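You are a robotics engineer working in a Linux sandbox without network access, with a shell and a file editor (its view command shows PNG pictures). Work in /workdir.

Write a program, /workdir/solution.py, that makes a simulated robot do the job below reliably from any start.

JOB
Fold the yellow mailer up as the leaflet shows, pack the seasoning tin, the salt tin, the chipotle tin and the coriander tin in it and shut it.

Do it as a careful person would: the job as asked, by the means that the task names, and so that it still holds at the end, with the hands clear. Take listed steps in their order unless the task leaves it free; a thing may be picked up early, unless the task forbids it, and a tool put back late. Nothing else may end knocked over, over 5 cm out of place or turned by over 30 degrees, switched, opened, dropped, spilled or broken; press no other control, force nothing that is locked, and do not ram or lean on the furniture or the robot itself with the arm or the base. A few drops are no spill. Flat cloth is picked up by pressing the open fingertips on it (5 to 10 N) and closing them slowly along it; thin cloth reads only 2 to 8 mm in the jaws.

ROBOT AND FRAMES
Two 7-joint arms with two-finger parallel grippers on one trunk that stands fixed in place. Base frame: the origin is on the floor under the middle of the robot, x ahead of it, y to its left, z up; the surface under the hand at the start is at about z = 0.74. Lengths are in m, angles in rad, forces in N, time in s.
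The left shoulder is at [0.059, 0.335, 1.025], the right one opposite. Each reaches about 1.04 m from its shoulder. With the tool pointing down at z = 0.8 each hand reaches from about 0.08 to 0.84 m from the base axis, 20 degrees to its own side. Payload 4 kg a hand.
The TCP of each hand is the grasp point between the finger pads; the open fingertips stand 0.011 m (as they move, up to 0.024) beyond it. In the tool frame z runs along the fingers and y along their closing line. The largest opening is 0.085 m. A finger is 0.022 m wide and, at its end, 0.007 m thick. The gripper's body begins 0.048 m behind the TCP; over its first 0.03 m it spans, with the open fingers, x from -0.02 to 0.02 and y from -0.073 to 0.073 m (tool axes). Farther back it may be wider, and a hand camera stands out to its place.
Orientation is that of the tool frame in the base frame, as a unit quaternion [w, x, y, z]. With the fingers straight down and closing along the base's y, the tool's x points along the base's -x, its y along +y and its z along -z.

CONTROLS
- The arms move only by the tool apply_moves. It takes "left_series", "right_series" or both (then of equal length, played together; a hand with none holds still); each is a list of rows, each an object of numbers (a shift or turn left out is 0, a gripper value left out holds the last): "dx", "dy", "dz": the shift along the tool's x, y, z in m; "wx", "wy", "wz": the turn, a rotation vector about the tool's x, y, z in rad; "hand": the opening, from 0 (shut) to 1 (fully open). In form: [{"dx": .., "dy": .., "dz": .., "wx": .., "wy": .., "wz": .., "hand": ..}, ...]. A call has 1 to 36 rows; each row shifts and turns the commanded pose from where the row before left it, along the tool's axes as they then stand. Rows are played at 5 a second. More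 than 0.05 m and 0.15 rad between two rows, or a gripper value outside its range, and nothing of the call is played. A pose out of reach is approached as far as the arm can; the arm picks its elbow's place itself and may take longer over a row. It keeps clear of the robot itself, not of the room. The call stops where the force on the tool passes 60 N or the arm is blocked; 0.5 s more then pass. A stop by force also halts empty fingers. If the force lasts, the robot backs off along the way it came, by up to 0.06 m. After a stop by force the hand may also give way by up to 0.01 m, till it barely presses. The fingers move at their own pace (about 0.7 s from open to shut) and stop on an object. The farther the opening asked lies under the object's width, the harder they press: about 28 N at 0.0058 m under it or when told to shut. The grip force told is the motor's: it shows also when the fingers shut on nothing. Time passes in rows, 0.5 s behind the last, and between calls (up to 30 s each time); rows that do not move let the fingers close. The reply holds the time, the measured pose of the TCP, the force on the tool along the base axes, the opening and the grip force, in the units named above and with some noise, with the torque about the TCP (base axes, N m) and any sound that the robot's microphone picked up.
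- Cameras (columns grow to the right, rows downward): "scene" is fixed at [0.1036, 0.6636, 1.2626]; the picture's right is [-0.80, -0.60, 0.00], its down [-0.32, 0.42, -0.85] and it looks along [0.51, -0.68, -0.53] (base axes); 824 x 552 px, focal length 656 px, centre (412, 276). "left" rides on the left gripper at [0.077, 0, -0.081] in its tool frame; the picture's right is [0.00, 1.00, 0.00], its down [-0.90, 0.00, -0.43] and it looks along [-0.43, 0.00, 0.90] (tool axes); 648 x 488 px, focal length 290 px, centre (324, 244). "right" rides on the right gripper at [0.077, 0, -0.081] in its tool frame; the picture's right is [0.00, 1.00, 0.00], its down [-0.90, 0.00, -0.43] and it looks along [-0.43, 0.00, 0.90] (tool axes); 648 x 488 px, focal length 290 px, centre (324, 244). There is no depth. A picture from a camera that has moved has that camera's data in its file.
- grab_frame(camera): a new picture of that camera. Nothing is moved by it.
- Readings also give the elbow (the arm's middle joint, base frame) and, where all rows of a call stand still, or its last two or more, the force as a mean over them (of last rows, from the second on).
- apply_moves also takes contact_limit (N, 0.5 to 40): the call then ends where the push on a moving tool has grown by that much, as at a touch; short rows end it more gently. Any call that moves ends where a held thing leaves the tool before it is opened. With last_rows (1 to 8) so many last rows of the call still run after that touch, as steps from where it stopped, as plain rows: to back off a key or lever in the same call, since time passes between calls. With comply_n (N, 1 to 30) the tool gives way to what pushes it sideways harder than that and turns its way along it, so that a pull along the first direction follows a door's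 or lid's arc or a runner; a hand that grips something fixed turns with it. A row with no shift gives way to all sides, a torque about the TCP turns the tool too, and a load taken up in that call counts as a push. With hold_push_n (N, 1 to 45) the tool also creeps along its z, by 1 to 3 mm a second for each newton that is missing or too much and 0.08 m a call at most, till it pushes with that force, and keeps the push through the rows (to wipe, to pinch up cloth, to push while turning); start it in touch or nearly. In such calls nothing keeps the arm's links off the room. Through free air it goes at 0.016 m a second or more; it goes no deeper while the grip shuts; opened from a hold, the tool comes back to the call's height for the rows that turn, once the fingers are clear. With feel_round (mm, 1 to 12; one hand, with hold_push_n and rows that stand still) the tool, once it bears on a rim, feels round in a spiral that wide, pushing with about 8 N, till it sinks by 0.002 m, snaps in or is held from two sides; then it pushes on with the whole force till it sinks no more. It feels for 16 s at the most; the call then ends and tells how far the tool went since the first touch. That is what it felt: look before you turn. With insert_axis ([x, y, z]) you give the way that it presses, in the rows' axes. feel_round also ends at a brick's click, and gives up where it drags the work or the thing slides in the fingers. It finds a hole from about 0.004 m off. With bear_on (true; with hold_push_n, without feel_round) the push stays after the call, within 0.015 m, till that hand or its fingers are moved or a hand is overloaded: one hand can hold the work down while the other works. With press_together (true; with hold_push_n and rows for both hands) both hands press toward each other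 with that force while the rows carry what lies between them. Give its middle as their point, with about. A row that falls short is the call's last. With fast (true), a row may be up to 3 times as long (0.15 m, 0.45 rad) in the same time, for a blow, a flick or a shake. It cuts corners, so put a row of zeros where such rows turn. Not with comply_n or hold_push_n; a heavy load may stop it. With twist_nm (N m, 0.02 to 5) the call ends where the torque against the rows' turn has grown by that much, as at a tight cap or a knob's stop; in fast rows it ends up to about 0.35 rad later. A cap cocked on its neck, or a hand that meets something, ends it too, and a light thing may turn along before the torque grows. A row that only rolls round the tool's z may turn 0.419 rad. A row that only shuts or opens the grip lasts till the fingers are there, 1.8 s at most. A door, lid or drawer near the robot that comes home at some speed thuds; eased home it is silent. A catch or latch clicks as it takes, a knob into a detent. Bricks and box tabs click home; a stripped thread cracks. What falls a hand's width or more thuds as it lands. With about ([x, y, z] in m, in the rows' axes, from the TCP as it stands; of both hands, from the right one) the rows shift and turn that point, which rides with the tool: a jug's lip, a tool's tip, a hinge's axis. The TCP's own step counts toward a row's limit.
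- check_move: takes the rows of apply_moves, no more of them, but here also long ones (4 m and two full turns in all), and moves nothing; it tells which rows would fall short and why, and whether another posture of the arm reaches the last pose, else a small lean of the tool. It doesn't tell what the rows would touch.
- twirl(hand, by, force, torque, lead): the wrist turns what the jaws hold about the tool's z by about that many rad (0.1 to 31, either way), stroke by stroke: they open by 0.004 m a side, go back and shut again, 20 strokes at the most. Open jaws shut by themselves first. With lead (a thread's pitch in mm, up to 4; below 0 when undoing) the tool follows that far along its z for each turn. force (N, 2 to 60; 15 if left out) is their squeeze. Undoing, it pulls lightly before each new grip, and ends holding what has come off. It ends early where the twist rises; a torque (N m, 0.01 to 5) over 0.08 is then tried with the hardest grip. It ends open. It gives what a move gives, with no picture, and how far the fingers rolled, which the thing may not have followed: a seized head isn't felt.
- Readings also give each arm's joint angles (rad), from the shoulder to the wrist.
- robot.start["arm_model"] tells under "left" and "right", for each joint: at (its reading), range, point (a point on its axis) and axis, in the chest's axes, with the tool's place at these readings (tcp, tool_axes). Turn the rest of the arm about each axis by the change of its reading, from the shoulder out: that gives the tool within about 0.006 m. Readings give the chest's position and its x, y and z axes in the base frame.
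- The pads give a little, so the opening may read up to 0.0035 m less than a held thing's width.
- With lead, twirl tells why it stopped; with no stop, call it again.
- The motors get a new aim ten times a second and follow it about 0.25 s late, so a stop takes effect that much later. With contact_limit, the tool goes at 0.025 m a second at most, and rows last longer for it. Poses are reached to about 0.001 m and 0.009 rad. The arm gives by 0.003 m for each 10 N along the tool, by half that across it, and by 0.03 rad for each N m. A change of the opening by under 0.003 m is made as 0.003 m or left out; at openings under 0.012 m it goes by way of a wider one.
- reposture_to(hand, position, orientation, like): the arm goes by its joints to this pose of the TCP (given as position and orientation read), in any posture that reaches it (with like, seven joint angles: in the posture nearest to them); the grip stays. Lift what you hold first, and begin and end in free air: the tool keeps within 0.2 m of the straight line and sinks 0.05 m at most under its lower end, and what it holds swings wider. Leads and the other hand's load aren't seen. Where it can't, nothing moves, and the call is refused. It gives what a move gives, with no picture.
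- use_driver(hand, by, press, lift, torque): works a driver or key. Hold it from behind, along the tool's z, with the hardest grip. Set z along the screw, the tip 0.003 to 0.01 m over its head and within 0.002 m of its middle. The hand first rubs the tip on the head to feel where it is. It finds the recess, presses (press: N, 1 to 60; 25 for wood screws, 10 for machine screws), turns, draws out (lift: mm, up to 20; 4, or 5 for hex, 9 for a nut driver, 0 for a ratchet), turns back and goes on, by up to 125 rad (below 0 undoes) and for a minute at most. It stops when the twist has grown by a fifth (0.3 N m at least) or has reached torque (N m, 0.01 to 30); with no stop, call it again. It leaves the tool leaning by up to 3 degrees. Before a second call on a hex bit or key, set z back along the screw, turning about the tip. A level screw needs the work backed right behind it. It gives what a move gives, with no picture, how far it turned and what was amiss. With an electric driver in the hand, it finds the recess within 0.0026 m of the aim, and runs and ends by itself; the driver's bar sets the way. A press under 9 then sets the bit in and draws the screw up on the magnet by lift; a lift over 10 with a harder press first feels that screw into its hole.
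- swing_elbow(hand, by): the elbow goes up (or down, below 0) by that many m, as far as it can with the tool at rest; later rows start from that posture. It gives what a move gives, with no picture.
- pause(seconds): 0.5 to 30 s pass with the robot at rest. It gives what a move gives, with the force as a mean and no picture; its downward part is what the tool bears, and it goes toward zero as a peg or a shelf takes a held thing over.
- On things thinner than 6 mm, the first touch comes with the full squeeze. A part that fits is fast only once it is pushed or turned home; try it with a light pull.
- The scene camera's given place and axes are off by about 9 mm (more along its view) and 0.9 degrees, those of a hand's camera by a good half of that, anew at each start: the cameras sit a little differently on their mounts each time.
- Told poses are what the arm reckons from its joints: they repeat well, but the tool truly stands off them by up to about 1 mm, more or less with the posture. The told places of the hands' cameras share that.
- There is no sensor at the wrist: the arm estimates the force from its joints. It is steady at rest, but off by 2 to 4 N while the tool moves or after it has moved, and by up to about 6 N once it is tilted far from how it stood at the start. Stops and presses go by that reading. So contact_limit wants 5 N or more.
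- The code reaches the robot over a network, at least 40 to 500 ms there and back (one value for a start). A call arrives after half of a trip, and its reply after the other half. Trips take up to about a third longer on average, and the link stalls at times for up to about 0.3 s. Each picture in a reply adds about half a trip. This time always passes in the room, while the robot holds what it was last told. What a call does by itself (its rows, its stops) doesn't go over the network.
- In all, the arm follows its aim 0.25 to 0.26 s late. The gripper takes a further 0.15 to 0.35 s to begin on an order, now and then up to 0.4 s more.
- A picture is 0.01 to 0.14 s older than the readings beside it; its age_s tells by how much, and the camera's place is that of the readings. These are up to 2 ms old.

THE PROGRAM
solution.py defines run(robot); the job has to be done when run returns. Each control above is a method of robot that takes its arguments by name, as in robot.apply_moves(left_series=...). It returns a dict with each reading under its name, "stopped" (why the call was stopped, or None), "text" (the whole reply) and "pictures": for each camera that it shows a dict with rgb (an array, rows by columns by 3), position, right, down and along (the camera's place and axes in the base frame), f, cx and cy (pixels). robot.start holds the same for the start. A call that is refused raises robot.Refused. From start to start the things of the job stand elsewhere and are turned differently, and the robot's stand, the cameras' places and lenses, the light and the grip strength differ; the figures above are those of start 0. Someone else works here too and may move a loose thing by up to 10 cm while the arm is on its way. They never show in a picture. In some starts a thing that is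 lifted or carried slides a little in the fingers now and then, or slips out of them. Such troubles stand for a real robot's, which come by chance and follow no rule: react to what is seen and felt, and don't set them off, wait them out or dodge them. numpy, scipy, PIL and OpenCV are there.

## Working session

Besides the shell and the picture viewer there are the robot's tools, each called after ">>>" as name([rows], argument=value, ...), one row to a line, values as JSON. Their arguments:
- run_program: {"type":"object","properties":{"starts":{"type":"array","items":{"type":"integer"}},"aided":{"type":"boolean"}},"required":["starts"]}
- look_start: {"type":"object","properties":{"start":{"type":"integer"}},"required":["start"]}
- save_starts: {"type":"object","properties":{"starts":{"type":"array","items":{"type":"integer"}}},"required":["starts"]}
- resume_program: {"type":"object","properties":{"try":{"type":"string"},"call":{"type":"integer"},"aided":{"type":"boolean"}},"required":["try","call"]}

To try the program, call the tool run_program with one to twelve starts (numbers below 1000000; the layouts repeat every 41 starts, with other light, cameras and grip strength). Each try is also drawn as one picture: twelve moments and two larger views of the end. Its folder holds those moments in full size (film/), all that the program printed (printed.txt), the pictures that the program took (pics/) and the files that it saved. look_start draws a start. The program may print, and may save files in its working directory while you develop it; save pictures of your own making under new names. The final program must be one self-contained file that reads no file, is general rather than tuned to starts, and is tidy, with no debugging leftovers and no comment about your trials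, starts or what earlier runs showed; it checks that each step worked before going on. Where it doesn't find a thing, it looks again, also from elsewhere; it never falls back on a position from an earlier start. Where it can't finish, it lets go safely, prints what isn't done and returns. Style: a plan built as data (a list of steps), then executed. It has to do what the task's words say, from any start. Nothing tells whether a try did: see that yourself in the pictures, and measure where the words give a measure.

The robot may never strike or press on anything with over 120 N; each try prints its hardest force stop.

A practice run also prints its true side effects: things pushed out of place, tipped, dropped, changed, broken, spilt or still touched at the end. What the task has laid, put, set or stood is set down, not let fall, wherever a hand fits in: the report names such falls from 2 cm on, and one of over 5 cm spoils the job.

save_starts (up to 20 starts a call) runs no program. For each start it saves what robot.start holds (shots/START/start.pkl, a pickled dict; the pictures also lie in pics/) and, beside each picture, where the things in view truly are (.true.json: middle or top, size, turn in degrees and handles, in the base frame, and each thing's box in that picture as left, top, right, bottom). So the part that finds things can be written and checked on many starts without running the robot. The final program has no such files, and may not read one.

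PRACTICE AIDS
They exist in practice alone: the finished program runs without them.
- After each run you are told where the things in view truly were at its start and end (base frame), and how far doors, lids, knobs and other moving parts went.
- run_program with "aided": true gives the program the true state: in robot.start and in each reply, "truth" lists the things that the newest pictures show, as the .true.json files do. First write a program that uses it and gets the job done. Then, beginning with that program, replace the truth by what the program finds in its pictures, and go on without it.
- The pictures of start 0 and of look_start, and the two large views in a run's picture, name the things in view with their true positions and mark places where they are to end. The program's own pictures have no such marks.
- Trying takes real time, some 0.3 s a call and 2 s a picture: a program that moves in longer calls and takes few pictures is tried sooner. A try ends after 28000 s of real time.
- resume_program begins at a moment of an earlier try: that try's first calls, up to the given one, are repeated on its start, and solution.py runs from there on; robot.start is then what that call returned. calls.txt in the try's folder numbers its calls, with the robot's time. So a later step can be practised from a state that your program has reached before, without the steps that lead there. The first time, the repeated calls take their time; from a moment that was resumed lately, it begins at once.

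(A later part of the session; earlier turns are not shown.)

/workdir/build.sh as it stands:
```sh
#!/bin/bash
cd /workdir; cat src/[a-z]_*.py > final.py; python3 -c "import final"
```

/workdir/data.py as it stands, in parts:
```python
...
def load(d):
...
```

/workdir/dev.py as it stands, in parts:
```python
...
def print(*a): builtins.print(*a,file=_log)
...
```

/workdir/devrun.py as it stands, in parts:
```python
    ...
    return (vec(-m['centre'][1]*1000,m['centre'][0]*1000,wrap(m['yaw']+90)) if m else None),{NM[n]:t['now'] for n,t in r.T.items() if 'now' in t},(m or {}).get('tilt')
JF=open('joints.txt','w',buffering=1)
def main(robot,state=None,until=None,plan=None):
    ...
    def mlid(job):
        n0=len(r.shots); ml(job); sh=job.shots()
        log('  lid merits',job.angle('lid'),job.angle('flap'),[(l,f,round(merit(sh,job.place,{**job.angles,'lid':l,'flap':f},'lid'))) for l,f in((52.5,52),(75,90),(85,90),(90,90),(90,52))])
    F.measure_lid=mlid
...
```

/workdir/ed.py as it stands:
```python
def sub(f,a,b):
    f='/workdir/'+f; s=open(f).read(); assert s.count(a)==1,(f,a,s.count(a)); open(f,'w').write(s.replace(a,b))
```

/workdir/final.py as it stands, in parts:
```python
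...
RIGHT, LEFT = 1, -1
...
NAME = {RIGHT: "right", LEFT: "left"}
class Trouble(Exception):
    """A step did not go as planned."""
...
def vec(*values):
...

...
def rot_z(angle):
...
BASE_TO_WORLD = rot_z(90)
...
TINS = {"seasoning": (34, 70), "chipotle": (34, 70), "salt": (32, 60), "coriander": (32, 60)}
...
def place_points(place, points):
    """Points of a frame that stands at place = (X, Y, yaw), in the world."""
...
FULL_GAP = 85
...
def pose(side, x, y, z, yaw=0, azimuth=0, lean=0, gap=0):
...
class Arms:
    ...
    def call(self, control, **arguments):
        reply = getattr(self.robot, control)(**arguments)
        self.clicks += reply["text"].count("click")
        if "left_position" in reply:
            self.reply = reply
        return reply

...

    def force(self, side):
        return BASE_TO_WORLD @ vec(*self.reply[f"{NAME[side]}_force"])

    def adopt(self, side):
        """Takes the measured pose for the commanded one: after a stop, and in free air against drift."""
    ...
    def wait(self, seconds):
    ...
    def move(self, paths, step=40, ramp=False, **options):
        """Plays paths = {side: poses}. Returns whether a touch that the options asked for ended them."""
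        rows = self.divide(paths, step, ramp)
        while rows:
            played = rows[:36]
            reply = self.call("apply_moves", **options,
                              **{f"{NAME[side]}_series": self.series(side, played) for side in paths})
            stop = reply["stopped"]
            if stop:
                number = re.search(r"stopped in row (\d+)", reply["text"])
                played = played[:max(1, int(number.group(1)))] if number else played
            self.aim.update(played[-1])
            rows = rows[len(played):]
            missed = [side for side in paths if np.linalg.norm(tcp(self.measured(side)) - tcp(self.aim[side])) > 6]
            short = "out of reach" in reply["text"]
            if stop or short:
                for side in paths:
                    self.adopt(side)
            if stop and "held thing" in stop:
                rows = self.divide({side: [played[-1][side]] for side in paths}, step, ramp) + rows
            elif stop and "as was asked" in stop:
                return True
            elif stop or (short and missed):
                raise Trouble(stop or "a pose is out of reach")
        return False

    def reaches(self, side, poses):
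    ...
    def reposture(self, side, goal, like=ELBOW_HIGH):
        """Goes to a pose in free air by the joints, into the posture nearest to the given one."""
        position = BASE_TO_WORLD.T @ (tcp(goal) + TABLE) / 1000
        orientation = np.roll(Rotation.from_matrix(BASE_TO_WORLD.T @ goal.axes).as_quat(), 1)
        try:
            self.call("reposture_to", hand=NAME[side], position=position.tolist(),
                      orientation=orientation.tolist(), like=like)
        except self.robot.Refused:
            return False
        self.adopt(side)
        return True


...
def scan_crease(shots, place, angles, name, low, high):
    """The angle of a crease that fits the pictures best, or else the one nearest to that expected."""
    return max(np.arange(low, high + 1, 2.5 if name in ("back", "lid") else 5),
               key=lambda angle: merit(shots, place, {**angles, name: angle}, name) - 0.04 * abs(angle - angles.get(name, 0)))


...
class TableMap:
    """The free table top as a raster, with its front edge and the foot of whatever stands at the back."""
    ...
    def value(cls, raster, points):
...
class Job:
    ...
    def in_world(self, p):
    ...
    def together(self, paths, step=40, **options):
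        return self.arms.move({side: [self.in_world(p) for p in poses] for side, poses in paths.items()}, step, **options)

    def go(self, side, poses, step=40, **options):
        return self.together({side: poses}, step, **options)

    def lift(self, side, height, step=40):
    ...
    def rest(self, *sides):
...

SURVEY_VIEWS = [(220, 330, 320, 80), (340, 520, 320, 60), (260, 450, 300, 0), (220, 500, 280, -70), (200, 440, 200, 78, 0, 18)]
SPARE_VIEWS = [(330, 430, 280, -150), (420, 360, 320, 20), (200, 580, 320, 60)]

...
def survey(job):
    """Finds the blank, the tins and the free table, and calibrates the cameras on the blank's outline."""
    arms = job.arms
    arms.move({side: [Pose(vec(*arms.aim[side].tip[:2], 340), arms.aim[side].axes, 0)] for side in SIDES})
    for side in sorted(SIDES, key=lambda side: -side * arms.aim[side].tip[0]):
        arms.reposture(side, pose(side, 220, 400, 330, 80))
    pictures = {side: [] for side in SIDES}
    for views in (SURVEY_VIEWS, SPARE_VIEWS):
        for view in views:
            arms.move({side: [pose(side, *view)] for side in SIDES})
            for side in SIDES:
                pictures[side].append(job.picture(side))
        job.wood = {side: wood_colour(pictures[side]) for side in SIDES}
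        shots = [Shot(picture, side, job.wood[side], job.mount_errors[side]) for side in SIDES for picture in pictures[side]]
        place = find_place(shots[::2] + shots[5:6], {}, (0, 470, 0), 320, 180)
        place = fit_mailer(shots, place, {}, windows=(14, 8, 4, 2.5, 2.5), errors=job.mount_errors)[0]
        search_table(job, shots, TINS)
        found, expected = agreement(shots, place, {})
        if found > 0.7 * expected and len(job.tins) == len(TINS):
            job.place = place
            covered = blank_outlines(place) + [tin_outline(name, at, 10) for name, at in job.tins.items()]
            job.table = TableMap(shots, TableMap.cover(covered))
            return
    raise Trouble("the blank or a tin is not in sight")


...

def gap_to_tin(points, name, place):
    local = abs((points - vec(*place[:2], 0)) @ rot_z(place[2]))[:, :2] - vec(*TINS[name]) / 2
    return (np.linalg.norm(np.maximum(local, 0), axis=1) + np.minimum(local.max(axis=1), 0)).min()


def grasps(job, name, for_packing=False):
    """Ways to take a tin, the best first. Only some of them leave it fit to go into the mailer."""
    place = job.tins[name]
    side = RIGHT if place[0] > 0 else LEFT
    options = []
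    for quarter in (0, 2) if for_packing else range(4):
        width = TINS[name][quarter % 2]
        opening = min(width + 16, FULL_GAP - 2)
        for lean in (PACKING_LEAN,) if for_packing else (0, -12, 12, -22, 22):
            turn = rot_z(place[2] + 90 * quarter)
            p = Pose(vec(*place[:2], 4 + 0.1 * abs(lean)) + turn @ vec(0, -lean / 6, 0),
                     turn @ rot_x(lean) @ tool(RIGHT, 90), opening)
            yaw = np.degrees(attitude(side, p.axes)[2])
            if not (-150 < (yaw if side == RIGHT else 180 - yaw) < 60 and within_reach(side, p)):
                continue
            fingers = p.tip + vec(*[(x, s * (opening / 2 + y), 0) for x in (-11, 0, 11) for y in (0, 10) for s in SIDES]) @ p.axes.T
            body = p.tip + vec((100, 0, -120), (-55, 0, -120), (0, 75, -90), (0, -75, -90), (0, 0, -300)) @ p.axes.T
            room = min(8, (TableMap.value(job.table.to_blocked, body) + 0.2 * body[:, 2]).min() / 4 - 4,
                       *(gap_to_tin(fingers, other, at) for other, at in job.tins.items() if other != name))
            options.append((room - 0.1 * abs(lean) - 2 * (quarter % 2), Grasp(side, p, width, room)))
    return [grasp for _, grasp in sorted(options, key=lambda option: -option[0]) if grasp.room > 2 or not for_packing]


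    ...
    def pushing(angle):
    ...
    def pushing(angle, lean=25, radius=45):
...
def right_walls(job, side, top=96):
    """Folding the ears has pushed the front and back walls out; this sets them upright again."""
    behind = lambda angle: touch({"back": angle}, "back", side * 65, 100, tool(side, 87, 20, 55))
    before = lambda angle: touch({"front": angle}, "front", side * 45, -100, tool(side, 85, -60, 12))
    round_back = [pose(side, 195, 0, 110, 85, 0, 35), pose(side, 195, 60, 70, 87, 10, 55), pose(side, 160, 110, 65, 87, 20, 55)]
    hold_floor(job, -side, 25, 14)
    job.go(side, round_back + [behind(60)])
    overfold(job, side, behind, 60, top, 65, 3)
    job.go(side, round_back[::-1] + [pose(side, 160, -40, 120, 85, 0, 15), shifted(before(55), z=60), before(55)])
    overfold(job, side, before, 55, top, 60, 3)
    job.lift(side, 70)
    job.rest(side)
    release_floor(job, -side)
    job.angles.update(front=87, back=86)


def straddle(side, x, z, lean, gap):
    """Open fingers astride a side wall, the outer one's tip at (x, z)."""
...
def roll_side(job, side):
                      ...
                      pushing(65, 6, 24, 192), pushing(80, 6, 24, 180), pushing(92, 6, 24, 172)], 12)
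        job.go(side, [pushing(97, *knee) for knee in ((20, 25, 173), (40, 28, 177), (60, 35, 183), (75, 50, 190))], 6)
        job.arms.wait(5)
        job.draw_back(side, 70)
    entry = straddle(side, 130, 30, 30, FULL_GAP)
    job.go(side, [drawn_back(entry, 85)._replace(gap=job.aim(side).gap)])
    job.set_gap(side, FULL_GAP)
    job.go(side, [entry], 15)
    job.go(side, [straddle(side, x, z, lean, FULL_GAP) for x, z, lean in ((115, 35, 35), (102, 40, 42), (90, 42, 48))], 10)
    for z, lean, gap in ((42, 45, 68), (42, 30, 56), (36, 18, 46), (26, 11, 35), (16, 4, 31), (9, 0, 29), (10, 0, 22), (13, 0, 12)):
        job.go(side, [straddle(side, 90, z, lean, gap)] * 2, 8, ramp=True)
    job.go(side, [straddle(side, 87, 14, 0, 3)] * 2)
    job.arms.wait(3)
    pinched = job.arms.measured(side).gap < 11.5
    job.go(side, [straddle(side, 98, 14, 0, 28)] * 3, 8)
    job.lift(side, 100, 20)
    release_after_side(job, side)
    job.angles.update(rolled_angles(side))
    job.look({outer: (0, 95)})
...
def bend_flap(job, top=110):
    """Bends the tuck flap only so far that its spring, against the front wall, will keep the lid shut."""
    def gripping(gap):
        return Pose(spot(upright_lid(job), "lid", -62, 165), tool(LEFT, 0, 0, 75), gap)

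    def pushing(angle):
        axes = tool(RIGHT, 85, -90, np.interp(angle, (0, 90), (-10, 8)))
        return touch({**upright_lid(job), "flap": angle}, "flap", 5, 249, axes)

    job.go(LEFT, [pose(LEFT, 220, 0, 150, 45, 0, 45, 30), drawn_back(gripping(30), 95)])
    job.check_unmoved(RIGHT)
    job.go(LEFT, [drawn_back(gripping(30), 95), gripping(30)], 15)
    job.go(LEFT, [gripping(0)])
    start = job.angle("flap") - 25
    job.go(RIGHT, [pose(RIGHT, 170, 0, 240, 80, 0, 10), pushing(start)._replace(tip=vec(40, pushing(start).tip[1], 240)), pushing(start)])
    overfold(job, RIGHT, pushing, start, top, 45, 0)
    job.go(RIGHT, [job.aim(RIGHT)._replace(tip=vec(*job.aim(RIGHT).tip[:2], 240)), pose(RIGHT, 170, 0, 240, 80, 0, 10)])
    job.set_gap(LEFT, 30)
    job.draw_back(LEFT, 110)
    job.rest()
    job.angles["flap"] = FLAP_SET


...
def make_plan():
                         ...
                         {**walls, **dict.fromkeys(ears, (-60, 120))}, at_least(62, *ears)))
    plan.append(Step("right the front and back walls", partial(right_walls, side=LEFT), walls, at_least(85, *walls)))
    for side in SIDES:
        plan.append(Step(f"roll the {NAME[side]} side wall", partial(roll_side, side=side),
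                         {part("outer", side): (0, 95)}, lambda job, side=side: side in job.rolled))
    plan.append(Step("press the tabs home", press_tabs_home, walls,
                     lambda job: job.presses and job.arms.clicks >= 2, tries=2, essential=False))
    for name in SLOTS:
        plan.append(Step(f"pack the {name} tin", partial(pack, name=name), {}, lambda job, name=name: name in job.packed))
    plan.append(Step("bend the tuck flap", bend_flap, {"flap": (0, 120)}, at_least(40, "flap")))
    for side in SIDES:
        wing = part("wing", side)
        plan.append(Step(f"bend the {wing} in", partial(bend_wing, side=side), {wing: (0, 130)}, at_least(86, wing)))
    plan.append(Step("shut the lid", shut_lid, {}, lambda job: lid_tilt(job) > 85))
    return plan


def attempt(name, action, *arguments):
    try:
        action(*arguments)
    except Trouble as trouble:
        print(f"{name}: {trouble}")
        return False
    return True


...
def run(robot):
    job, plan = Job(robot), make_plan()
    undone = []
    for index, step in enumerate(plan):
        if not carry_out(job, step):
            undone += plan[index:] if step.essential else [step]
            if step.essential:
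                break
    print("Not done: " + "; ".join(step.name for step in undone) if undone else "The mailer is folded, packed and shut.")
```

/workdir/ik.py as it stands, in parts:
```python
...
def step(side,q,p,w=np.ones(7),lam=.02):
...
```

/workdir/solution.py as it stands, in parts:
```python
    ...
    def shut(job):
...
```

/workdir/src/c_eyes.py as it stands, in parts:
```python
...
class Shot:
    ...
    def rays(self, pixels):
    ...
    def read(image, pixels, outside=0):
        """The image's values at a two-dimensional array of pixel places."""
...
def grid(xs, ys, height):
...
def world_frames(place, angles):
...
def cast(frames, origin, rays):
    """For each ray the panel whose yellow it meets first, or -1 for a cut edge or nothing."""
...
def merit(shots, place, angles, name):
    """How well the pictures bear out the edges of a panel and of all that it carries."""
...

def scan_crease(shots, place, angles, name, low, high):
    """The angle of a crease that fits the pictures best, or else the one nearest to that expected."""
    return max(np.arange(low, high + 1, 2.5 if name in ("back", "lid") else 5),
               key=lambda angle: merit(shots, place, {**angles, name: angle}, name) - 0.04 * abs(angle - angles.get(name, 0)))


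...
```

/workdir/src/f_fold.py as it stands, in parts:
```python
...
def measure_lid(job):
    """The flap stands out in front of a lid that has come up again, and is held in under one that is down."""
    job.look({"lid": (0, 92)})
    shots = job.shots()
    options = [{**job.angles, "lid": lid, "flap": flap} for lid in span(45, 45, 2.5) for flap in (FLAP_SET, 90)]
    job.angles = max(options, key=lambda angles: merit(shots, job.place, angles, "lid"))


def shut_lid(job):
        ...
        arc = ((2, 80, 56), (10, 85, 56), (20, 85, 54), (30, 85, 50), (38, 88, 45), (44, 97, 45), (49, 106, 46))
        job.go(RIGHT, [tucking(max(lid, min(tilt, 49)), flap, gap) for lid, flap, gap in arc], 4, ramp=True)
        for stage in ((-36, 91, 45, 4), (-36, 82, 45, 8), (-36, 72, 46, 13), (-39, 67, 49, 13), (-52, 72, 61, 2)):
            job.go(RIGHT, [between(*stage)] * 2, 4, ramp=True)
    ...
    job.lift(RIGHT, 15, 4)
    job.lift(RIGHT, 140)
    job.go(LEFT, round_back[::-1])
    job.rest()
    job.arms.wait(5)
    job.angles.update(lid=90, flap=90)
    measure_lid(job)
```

```bash
cd /workdir && python3 - <<'E'
from ed import sub
sub('src/c_eyes.py','''def scan_crease(''','''def outline_misfit(shots, place, angles):
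    """At how many spots of the pictures there is yellow but should be none, or the other way round."""
    frames, total = world_frames(place, angles), 0
    for shot in shots:
        pixels = grid(*(np.arange(0, 2 * middle, 4) for middle in shot.centre), 0)[..., :2]
        expected = cast(frames, shot.place, shot.rays(pixels.reshape(-1, 2))).reshape(pixels.shape[:2]) >= 0
        total += (abs(shot.read(shot.board, pixels) - expected) * (1 - shot.read(shot.hidden, pixels))).sum()
    return total


def scan_crease(''')
sub('src/f_fold.py','''    job.angles = max(options, key=lambda angles: merit(shots, job.place, angles, "lid"))''','''    job.angles = min(options, key=lambda angles: outline_misfit(shots, job.place, angles) - angles["lid"])''')
sub('src/f_fold.py','''    job.lift(RIGHT, 140)
    job.go(LEFT, round_back[::-1])
    job.rest()
    job.arms.wait(5)
    job.angles.update(lid=90, flap=90)
    measure_lid(job)
''','''    job.lift(RIGHT, 140)
    job.rest(RIGHT)
    job.go(LEFT, round_back[:0:-1] + [pose(LEFT, 195, 20, 70, 87, 10, 55)])
    job.arms.wait(5)
    job.angles.update(lid=90, flap=90)
    measure_lid(job)
    job.go(LEFT, round_back[:1])
    job.rest(LEFT)
''')
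sub('devrun.py','''[(l,f,round(merit(sh,job.place,{**job.angles,'lid':l,'flap':f},'lid'))) for l,f in((52.5,52),(75,90),(85,90),(90,90),(90,52))]''','''[(l,f,round(outline_misfit(sh,job.place,{**job.angles,'lid':l,'flap':f}))) for l,f in((52.5,52),(80,90),(85,90),(87.5,90),(90,90),(90,52))]''')
E
./build.sh; for s in 16 7; do ./L -v 063_start$s | sed -n 1,42p; done
```

```text
== runs/063_start16
 look#20 [ 7 431 127] 
#20 t=22 31s find the blank and the tins ok Fr=2 Fl=3 ((180.0), (645.0))
 *** #31 stopped in row 6 (left hand): the force on the tool changed by as much as was asked
 tin#40 chipotle [216 249 -96.2] true [219 249 265] 0.749 0
 *** #46 stopped in row 6 (right hand): the force on the tool changed by as much as was asked
 *** #61 stopped in row 6 (left hand): the force on the tool changed by as much as was asked
 look#83 [ 7 431 127] 
 look#86 [ 7 431 127] 
 MOVED 116
 look#92 [ 32 421 99] 
 look#95 [ 32 421 99] 
 MOVED 139
 look#101 [ 39 417 76] 
 look#104 [ 39 417 76] 
 MOVED 133
 look#110 [ 36 408 49] 
 look#113 [ 36 408 49] 
 MOVED 88
 look#119 [ 22 389 25] 
 look#122 [ 22 389 25] 
 MOVED 36
 look#128 [ 10 370 10] 
 look#131 [ 10 370 10] 
 look#137 [ 5 364 5] 
 look#140 [ 5 364 5] 
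 look#146 [ 2 366 2] 
 look#148 [ 2 366 2] 
#148 t=215 276s lay the blank square, clear of the tins ok Fr=21 Fl=29 rq4=2.43 
 look#150 [ 2 366 2] 
 look#154 [ 2 366 2] 
 look#169 [-11 362 2] ba=16
 look#185 [-11 362 2] 
#185 t=299 392s raise the back wall ok Fr=38 Fl=40 
 look#188 [-11 362 2] ba=47
 *** #196 stopped in row 4 (right hand): the held thing left the tool
 look#204 [-11 362 2] LBE=-16 RBE=-16
#204 t=355 460s set the back wall upright ok Fr=41 Fl=23 
 look#207 [-11 362 2] 
 look#213 [ -1 454 1] 
 look#216 [ -1 454 1] 
#216 t=370 485s slide the mailer to the middle ok Fr=22 Fl=22 
== runs/063_start7
 look#20 [ 3 505 -120] 
#20 t=18 30s find the blank and the tins ok Fr=2 Fl=4 ((280.0), (780.0))
 *** #31 stopped in row 6 (left hand): the force on the tool changed by as much as was asked
 look#68 [ 3 505 -120] 
 look#71 [ 3 505 -120] 
 look#77 [ -30 526 -121] 
 look#80 [ -30 526 -121] 
 MOVED 110
 look#86 [-37 520 -91] 
 look#89 [-37 520 -91] 
 MOVED 120
 look#95 [-37 510 -63] 
 look#98 [-37 510 -63] 
 MOVED 91
 look#104 [-19 492 -28] 
 look#107 [-19 492 -28] 
 MOVED 33
 look#113 [ -6 475 -10] 
 look#116 [ -6 475 -10] 
 look#122 [ -1 466 -3] 
 look#125 [ -1 466 -3] 
 look#131 [ -0 465 -1] 
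 look#133 [ -0 465 -1] 
#133 t=170 228s lay the blank square, clear of the tins ok Fr=21 Fl=21 
 look#135 [ -0 465 -1] 
 look#139 [ -0 466 -1] 
 look#154 [-13 463 -2] ba=16
 look#164 [-13 463 -2] 
#164 t=238 331s raise the back wall ok Fr=32 Fl=33 lq7=3.05 
 look#167 [-13 463 -2] ba=46
 *** #175 stopped in row 4 (right hand): the held thing left the tool
 look#180 [-13 462 -2] LBE=-12 RBE=-12
#180 t=288 396s set the back wall upright ok Fr=36 Fl=19 lq7=2.93 
 look#182 [-13 462 -2] ba=87
 look#188 [-12 463 -2] 
 look#207 [-13 463 -1] LFE=-10 RFE=-10
#207 t=351 481s set the front wall upright ok Fr=20 Fl=50 
 look#209 [-13 463 -1] fr=87
 look#232 [-12 463 -1] RBE=85 RFE=87
#232 t=410 571s fold the right ears in ok Fr=3 Fl=41 elX=615 
 look#234 [-12 463 -1] ba=79 fr=82
```

```bash
cd /workdir && grep -n -B3 -A6 'None' runs/063_start11/log.txt runs/063_start3/log.txt | grep -v 'as much as' | cut -c1-170 | sed 's/runs.063_//; s/.log.txt//' | head -70; cat solution.py
```

```text
start11-5-  tin#40 salt [-289.   297.   -45.8] true [-287.  299.  -45.] 0.749 0
start11-6-   *** #59 stopped in row 7 (right hand): the held thing left the tool; the commanded pose is now the measured one
start11:7:  tin#64 coriander None true [262. 443. 205.] 0.749 0
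start11-8-lay the blank square, clear of the tins: the coriander tin was lost on the way
start11-9-  look#74 [-36. 376.  49.] ERR[-1.7 -0.   0.1]  
start11-11-  tin#92 coriander [394. 392.  25.] true [397. 391. 205.] 0.749 0
start11-12-  look#96 [-36. 376.  49.]   
start11-13-  look#99 [-36. 376.  49.]   
--
start11-77-#455 t=763 1068s pack the chipotle tin ok Fr=5 Fl=1 
start11-78-   *** #464 stopped in row 18 (left hand): the held thing left the tool; the commanded pose is now the measured one
start11-79-  look#466 [  1. 468.   1.] ERR[-1.7 -0.2 -0.1]  LI=88(97) LT=92(83) RT=94(83)
start11:80:  tin#468 salt None true [-194.  468.  184.] 0.749 0
start11-81-  look#471 [  1. 468.   1.]   LT=92(83) RI=85(97) RT=94(83)
start11-82-  look#485 [  1. 468.   1.] ERR[-2.3  0.5 -0.2]  LI=88(97) LT=92(83)
start11-83-  tin#492 salt [-26.3 469.3   1. ] true [-26. 470.   0.] 0.77 0
start11-84-  look#498 [  1. 468.   1.]   LI=88(97) LT=92(83) RT=94(83)
start11-85-#498 t=823 1133s pack the salt tin ok Fr=3 Fl=2 
start11-86-  look#508 [  1. 468.   1.]   LT=92(83) RI=85(97) RT=94(83)
--
start3-60-   *** #359 heard: click
start3-61-  look#364 [ -1. 463.   1.]   LI=85(97) LT=94(83) RT=91(83)
start3-62-#364 t=728 1007s press the tabs home ok Fr=25 Fl=26 
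start3:63:  tin#369 seasoning None true [-405.  384.  213.] 0.749 0
start3:64:  tin#373 seasoning None true [-418.  375.  213.] 0.749 0
start3-65-  tin#376 seasoning [-416.   378.    32.5] true [-418.  375.  213.] 0.749 0
start3-66-  look#387 [ -1. 463.   1.]   LI=85(97) LT=94(83)
start3-68-  tin#394 seasoning [-25.2 466.3   2.2] true [-26. 465. 181.] 0.752 0
start3-69-  look#397 [ -1. 463.   1.]   LI=85(97) LT=94(83) RT=91(83)
start3-70-#397 t=788 1067s pack the seasoning tin ok Fr=5 Fl=3 
import sys; sys.path.insert(0,'/workdir')
import devrun
from devrun import *
import random
def run(robot):
    plan=make_plan(); n={'k':0}
    def shut(job):
        e=random.choice((-3,3)) if n['k']==0 else 0; n['k']+=1; log('  INJECT',e); look=job.look
        def once(*a,**k):
            del job.look; x=look(*a,**k); job.place=job.place+vec(0,e,0); return x
        job.look=once; shut_lid(job)
    plan[-1]=plan[-1]._replace(action=shut)
    main(robot,plan=plan)
```

```bash
cd /workdir && sed -n '55,66p;462,470p' runs/063_start11/calls.txt | cut -c1-150; cat runs/063_start11/printed.txt | head; python3 - <<'E'
from vt import *
ims=[]
for d,ns in (('runs/063_start3',(369,372,373)),('runs/063_start11',(64,468))):
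    for n in ns:
        try: s,sh=shot(d,n)
        except IndexError: print('no',n); continue
        t=[v for k,v in s['truth'].items() if k in('seasoning tin',)]
        print(d,n,s['cam'],[(x['centre'],x['yaw']) for x in t],sh.place.round())
        ims.append(s['pic']['rgb'])
while len(ims)<6: ims.append(ims[0]*0)
cv2.imwrite('pics/m.png',cv2.resize(np.vstack([np.hstack(ims[:3]),np.hstack(ims[3:6])]),None,fx=.65,fy=.65,interpolation=cv2.INTER_AREA)[...,::-1])
E
```

```text
55 75.9 s grab_frame
56 77.5 s apply_moves
57 78.8 s apply_moves
58 79.8 s apply_moves
59 81.7 s apply_moves
60 83.1 s apply_moves
61 83.9 s apply_moves
62 85.1 s apply_moves
63 86.9 s apply_moves
64 87.0 s grab_frame
65 91.4 s apply_moves
66 93.2 s apply_moves
462 773.0 s apply_moves
463 774.0 s apply_moves
464 778.4 s apply_moves
465 779.2 s apply_moves
466 779.3 s grab_frame
467 779.5 s grab_frame
468 780.8 s apply_moves
469 782.1 s apply_moves
470 782.2 s grab_frame
runs/063_start3 369 left [([0.384, 0.405, 0.749], 123.0)] [-389.  501.  135.]
runs/063_start3 372 right [([0.375, 0.418, 0.749], 123.0)] [224. 365. 310.]
runs/063_start3 373 left [([0.375, 0.418, 0.749], 123.0)] [-209.  367.  303.]
runs/063_start11 64 right [([0.325, 0.393, 0.749], 85.0)] [359. 458. 208.]
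no 468
```

View /workdir/pics/m.png

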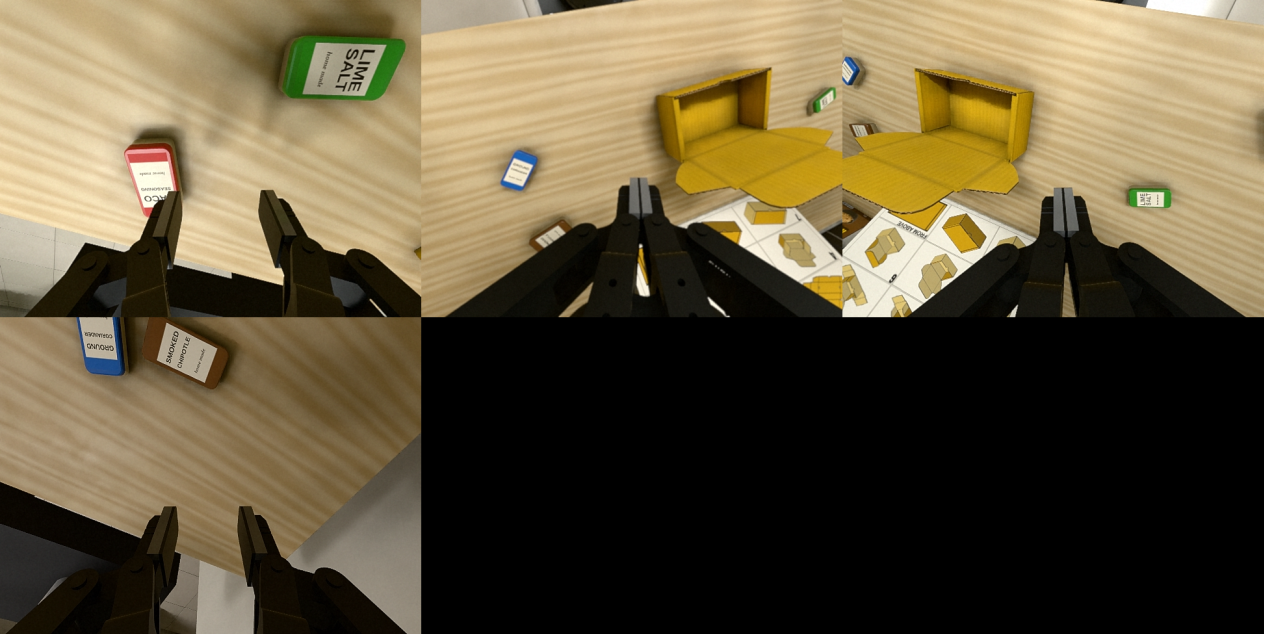

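```bash
cd /workdir
awk 'length>120{print FILENAME": "FNR": "length}' src/*.py; python3 -m pyflakes final.py 2>&1 | head; python3 - <<'E'
import re,ast
s=open('/workdir/final.py').read(); t=ast.parse(s)
names=[n.name for n in ast.walk(t) if isinstance(n,(ast.FunctionDef,ast.ClassDef))]+[x.id for n in t.body if isinstance(n,ast.Assign) for g in n.targets for x in ast.walk(g) if isinstance(x,ast.Name)]
print([n for n in names if len(re.findall(r'\b'+n+r'\b',s))<2])
for f in ast.walk(t):
    if isinstance(f,ast.FunctionDef):
        used={x.id for x in ast.walk(f) if isinstance(x,ast.Name) and isinstance(x.ctx,ast.Load)}
        st={x.id for x in ast.walk(f) if isinstance(x,ast.Name) and isinstance(x.ctx,ast.Store)}|{a.arg for a in f.args.args}
        u=st-used-{'_','self'}
        if u: print(f.name,u)
E
tail -c 60 src/a_geo.py | xxd | tail -2; which black ruff flake8 pycodestyle
```

```text
src/c_eyes.py: 270: 126
src/d_job.py: 86: 122
src/e_prepare.py: 5: 127
src/e_prepare.py: 30: 125
src/e_prepare.py: 89: 132
src/f_fold.py: 157: 128
src/f_fold.py: 223: 123
src/f_fold.py: 224: 132
src/f_fold.py: 315: 138
src/g_plan.py: 40: 122
src/g_plan.py: 78: 121
python3.13: No module named pyflakes
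['force']bash: xxd: command not found
which: no black in (/usr/local/sbin:/usr/local/bin:/usr/sbin:/usr/bin:/sbin:/bin)
which: no ruff in (/usr/local/sbin:/usr/local/bin:/usr/sbin:/usr/bin:/sbin:/bin)
which: no flake8 in (/usr/local/sbin:/usr/local/bin:/usr/sbin:/usr/bin:/sbin:/bin)
which: no pycodestyle in (/usr/local/sbin:/usr/local/bin:/usr/sbin:/usr/bin:/sbin:/bin)
```

```bash
cd /workdir && python3 - <<'E'
from ed import sub
sub('src/b_arms.py','''    def force(self, side):
        return BASE_TO_WORLD @ vec(*self.reply[f"{NAME[side]}_force"])

''','')
sub('devrun.py','''JF=open(''','''Arms.force=lambda self,side: BASE_TO_WORLD @ vec(*self.reply[f"{NAME[side]}_force"])
JF=open(''')
sub('src/b_arms.py','''        reply = getattr(self.robot, control)(**arguments)
''','''        try:
            reply = getattr(self.robot, control)(**arguments)
        except self.robot.Refused as refusal:
            raise Trouble(f"{control} was refused: {refusal}") from refusal
''')
sub('src/b_arms.py','''        except self.robot.Refused:
            return False
        self.adopt(side)
        return True''','''        except Trouble as trouble:
            print(f"The {NAME[side]} arm keeps its posture: {trouble}")
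        else:
            self.adopt(side)''')
sub('src/c_eyes.py','''    return max(np.arange(low, high + 1, 2.5 if name in ("back", "lid") else 5),
               key=lambda angle: merit(shots, place, {**angles, name: angle}, name) - 0.04 * abs(angle - angles.get(name, 0)))''','''    def score(angle):
        return merit(shots, place, {**angles, name: angle}, name) - 0.04 * abs(angle - angles.get(name, 0))
    return max(np.arange(low, high + 1, 2.5 if name in ("back", "lid") else 5), key=score)''')
sub('src/d_job.py','''        return self.arms.move({side: [self.in_world(p) for p in poses] for side, poses in paths.items()}, step, **options)''','''        paths = {side: [self.in_world(p) for p in poses] for side, poses in paths.items()}
        self.arms.move(paths, step, **options)''')
sub('src/d_job.py','''        return self.together({side: poses}, step, **options)''','''        self.together({side: poses}, step, **options)''')
sub('src/b_arms.py','''"""Plays paths = {side: poses}. Returns whether a touch that the options asked for ended them."""''','''"""Plays paths = {side: poses} to their end, or to a touch that the options ask for."""''')
sub('src/b_arms.py','''                return True
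            elif stop or (short and missed):
                raise Trouble(stop or "a pose is out of reach")
        return False
''','''                return
            elif stop or (short and missed):
                raise Trouble(stop or "a pose is out of reach")
''')
sub('src/e_prepare.py','''(220, 500, 280, -70), (200, 440, 200, 78, 0, 18)]''','''(220, 500, 280, -70),
                (200, 440, 200, 78, 0, 18)]''')
sub('src/e_prepare.py','''job.mount_errors[side]) for side in SIDES for picture in pictures[side]]''','''job.mount_errors[side])
                 for side in SIDES for picture in pictures[side]]''')
sub('src/e_prepare.py','''            fingers = p.tip + vec(*[(x, s * (opening / 2 + y), 0) for x in (-11, 0, 11) for y in (0, 10) for s in SIDES]) @ p.axes.T
            body = p.tip + vec((100, 0, -120), (-55, 0, -120), (0, 75, -90), (0, -75, -90), (0, 0, -300)) @ p.axes.T
            room = min(8, (TableMap.value(job.table.to_blocked, body) + 0.2 * body[:, 2]).min() / 4 - 4,
                       *(gap_to_tin(fingers, other, at) for other, at in job.tins.items() if other != name))
''','''            room = room_for(job, name, p)
''')
sub('src/e_prepare.py','''def gap_to_tin(points, name, place):
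    local = abs((points - vec(*place[:2], 0)) @ rot_z(place[2]))[:, :2] - vec(*TINS[name]) / 2
    return (np.linalg.norm(np.maximum(local, 0), axis=1) + np.minimum(local.max(axis=1), 0)).min()
''','''def gap_to_rectangle(points, size, place):
    local = abs((points - vec(*place[:2], 0)) @ rot_z(place[2]))[:, :2] - vec(*size) / 2
    return (np.linalg.norm(np.maximum(local, 0), axis=1) + np.minimum(local.max(axis=1), 0)).min()


def room_for(job, name, p):
    """How far the hand that takes a tin in this pose stays from the other tins, the box and the room."""
    fingers = vec(*[(x, s * (p.gap / 2 + y), 0) for x in (-11, 0, 11) for y in (0, 10) for s in SIDES])
    body = vec((100, 0, -120), (-55, 0, -120), (0, 75, -90), (0, -75, -90), (0, 0, -300))
    fingers, body = p.tip + fingers @ p.axes.T, p.tip + body @ p.axes.T
    gaps = [gap_to_rectangle(fingers, TINS[other], at) for other, at in job.tins.items() if other != name]
    gaps.append((TableMap.value(job.table.to_blocked, body) + 0.2 * body[:, 2]).min() / 4 - 4)
    if job.rolled:
        lid = vec(*place_points(job.place, vec(0, 60, 0))[:2], job.place[2])
        gaps += [gap_to_rectangle(fingers, (190, 115), job.place), gap_to_rectangle(body, (260, 30), lid)]
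    return min(8, *gaps)
''')
sub('src/f_fold.py','''pose(side, 195, 60, 70, 87, 10, 55), pose(side, 160, 110, 65, 87, 20, 55)]''','''pose(side, 195, 60, 70, 87, 10, 55),
                  pose(side, 160, 110, 65, 87, 20, 55)]''')
sub('src/f_fold.py','''    job.go(side, [straddle(side, x, z, lean, FULL_GAP) for x, z, lean in ((115, 35, 35), (102, 40, 42), (90, 42, 48))], 10)
    for z, lean, gap in ((42, 45, 68), (42, 30, 56), (36, 18, 46), (26, 11, 35), (16, 4, 31), (9, 0, 29), (10, 0, 22), (13, 0, 12)):
''','''    job.go(side, [straddle(side, *stage, FULL_GAP) for stage in ((115, 35, 35), (102, 40, 42), (90, 42, 48))], 10)
    for z, lean, gap in ((42, 45, 68), (42, 30, 56), (36, 18, 46), (26, 11, 35),
                         (16, 4, 31), (9, 0, 29), (10, 0, 22), (13, 0, 12)):
''')
sub('src/f_fold.py','''    job.go(RIGHT, [pose(RIGHT, 170, 0, 240, 80, 0, 10), pushing(start)._replace(tip=vec(40, pushing(start).tip[1], 240)), pushing(start)])
''','''    first, aloft = pushing(start), pose(RIGHT, 170, 0, 240, 80, 0, 10)
    job.go(RIGHT, [aloft, first._replace(tip=vec(40, first.tip[1], 240)), first])
''')
sub('src/f_fold.py','''[:2], 240)), pose(RIGHT, 170, 0, 240, 80, 0, 10)])''','''[:2], 240)), aloft])''')
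sub('src/g_plan.py','''partial(pack, name=name), {}, lambda job, name=name: name in job.packed))''','''partial(pack, name=name), {},
                         lambda job, name=name: name in job.packed))''')
sub('src/g_plan.py','''    print("Not done: " + "; ".join(step.name for step in undone) if undone else "The mailer is folded, packed and shut.")''','''    if undone:
        print("Not done: " + "; ".join(step.name for step in undone))
    else:
        print("The mailer is folded, packed and shut.")''')
s=open('src/a_geo.py').read().rstrip('\n')+'\n'; open('src/a_geo.py','w').write(s)
E
./build.sh; awk 'length>120{print FILENAME": "FNR": "length}' final.py; grep -n 'gap_to_tin\|reposture(' final.py; python3 - <<'E'
import re
s=open('/workdir/final.py').read(); print([s[:m.start()].count('\n') for m in re.finditer(r'\n\n\n\n',s)])
E
cp final.py solution.py
```

```text
287:    def reposture(self, side, goal, like=ELBOW_HIGH):
773:            self.arms.reposture(side, self.in_world(p), like)
801:            self.arms.reposture(side, goal)
825:        arms.reposture(side, pose(side, 220, 400, 330, 80))
[]
```

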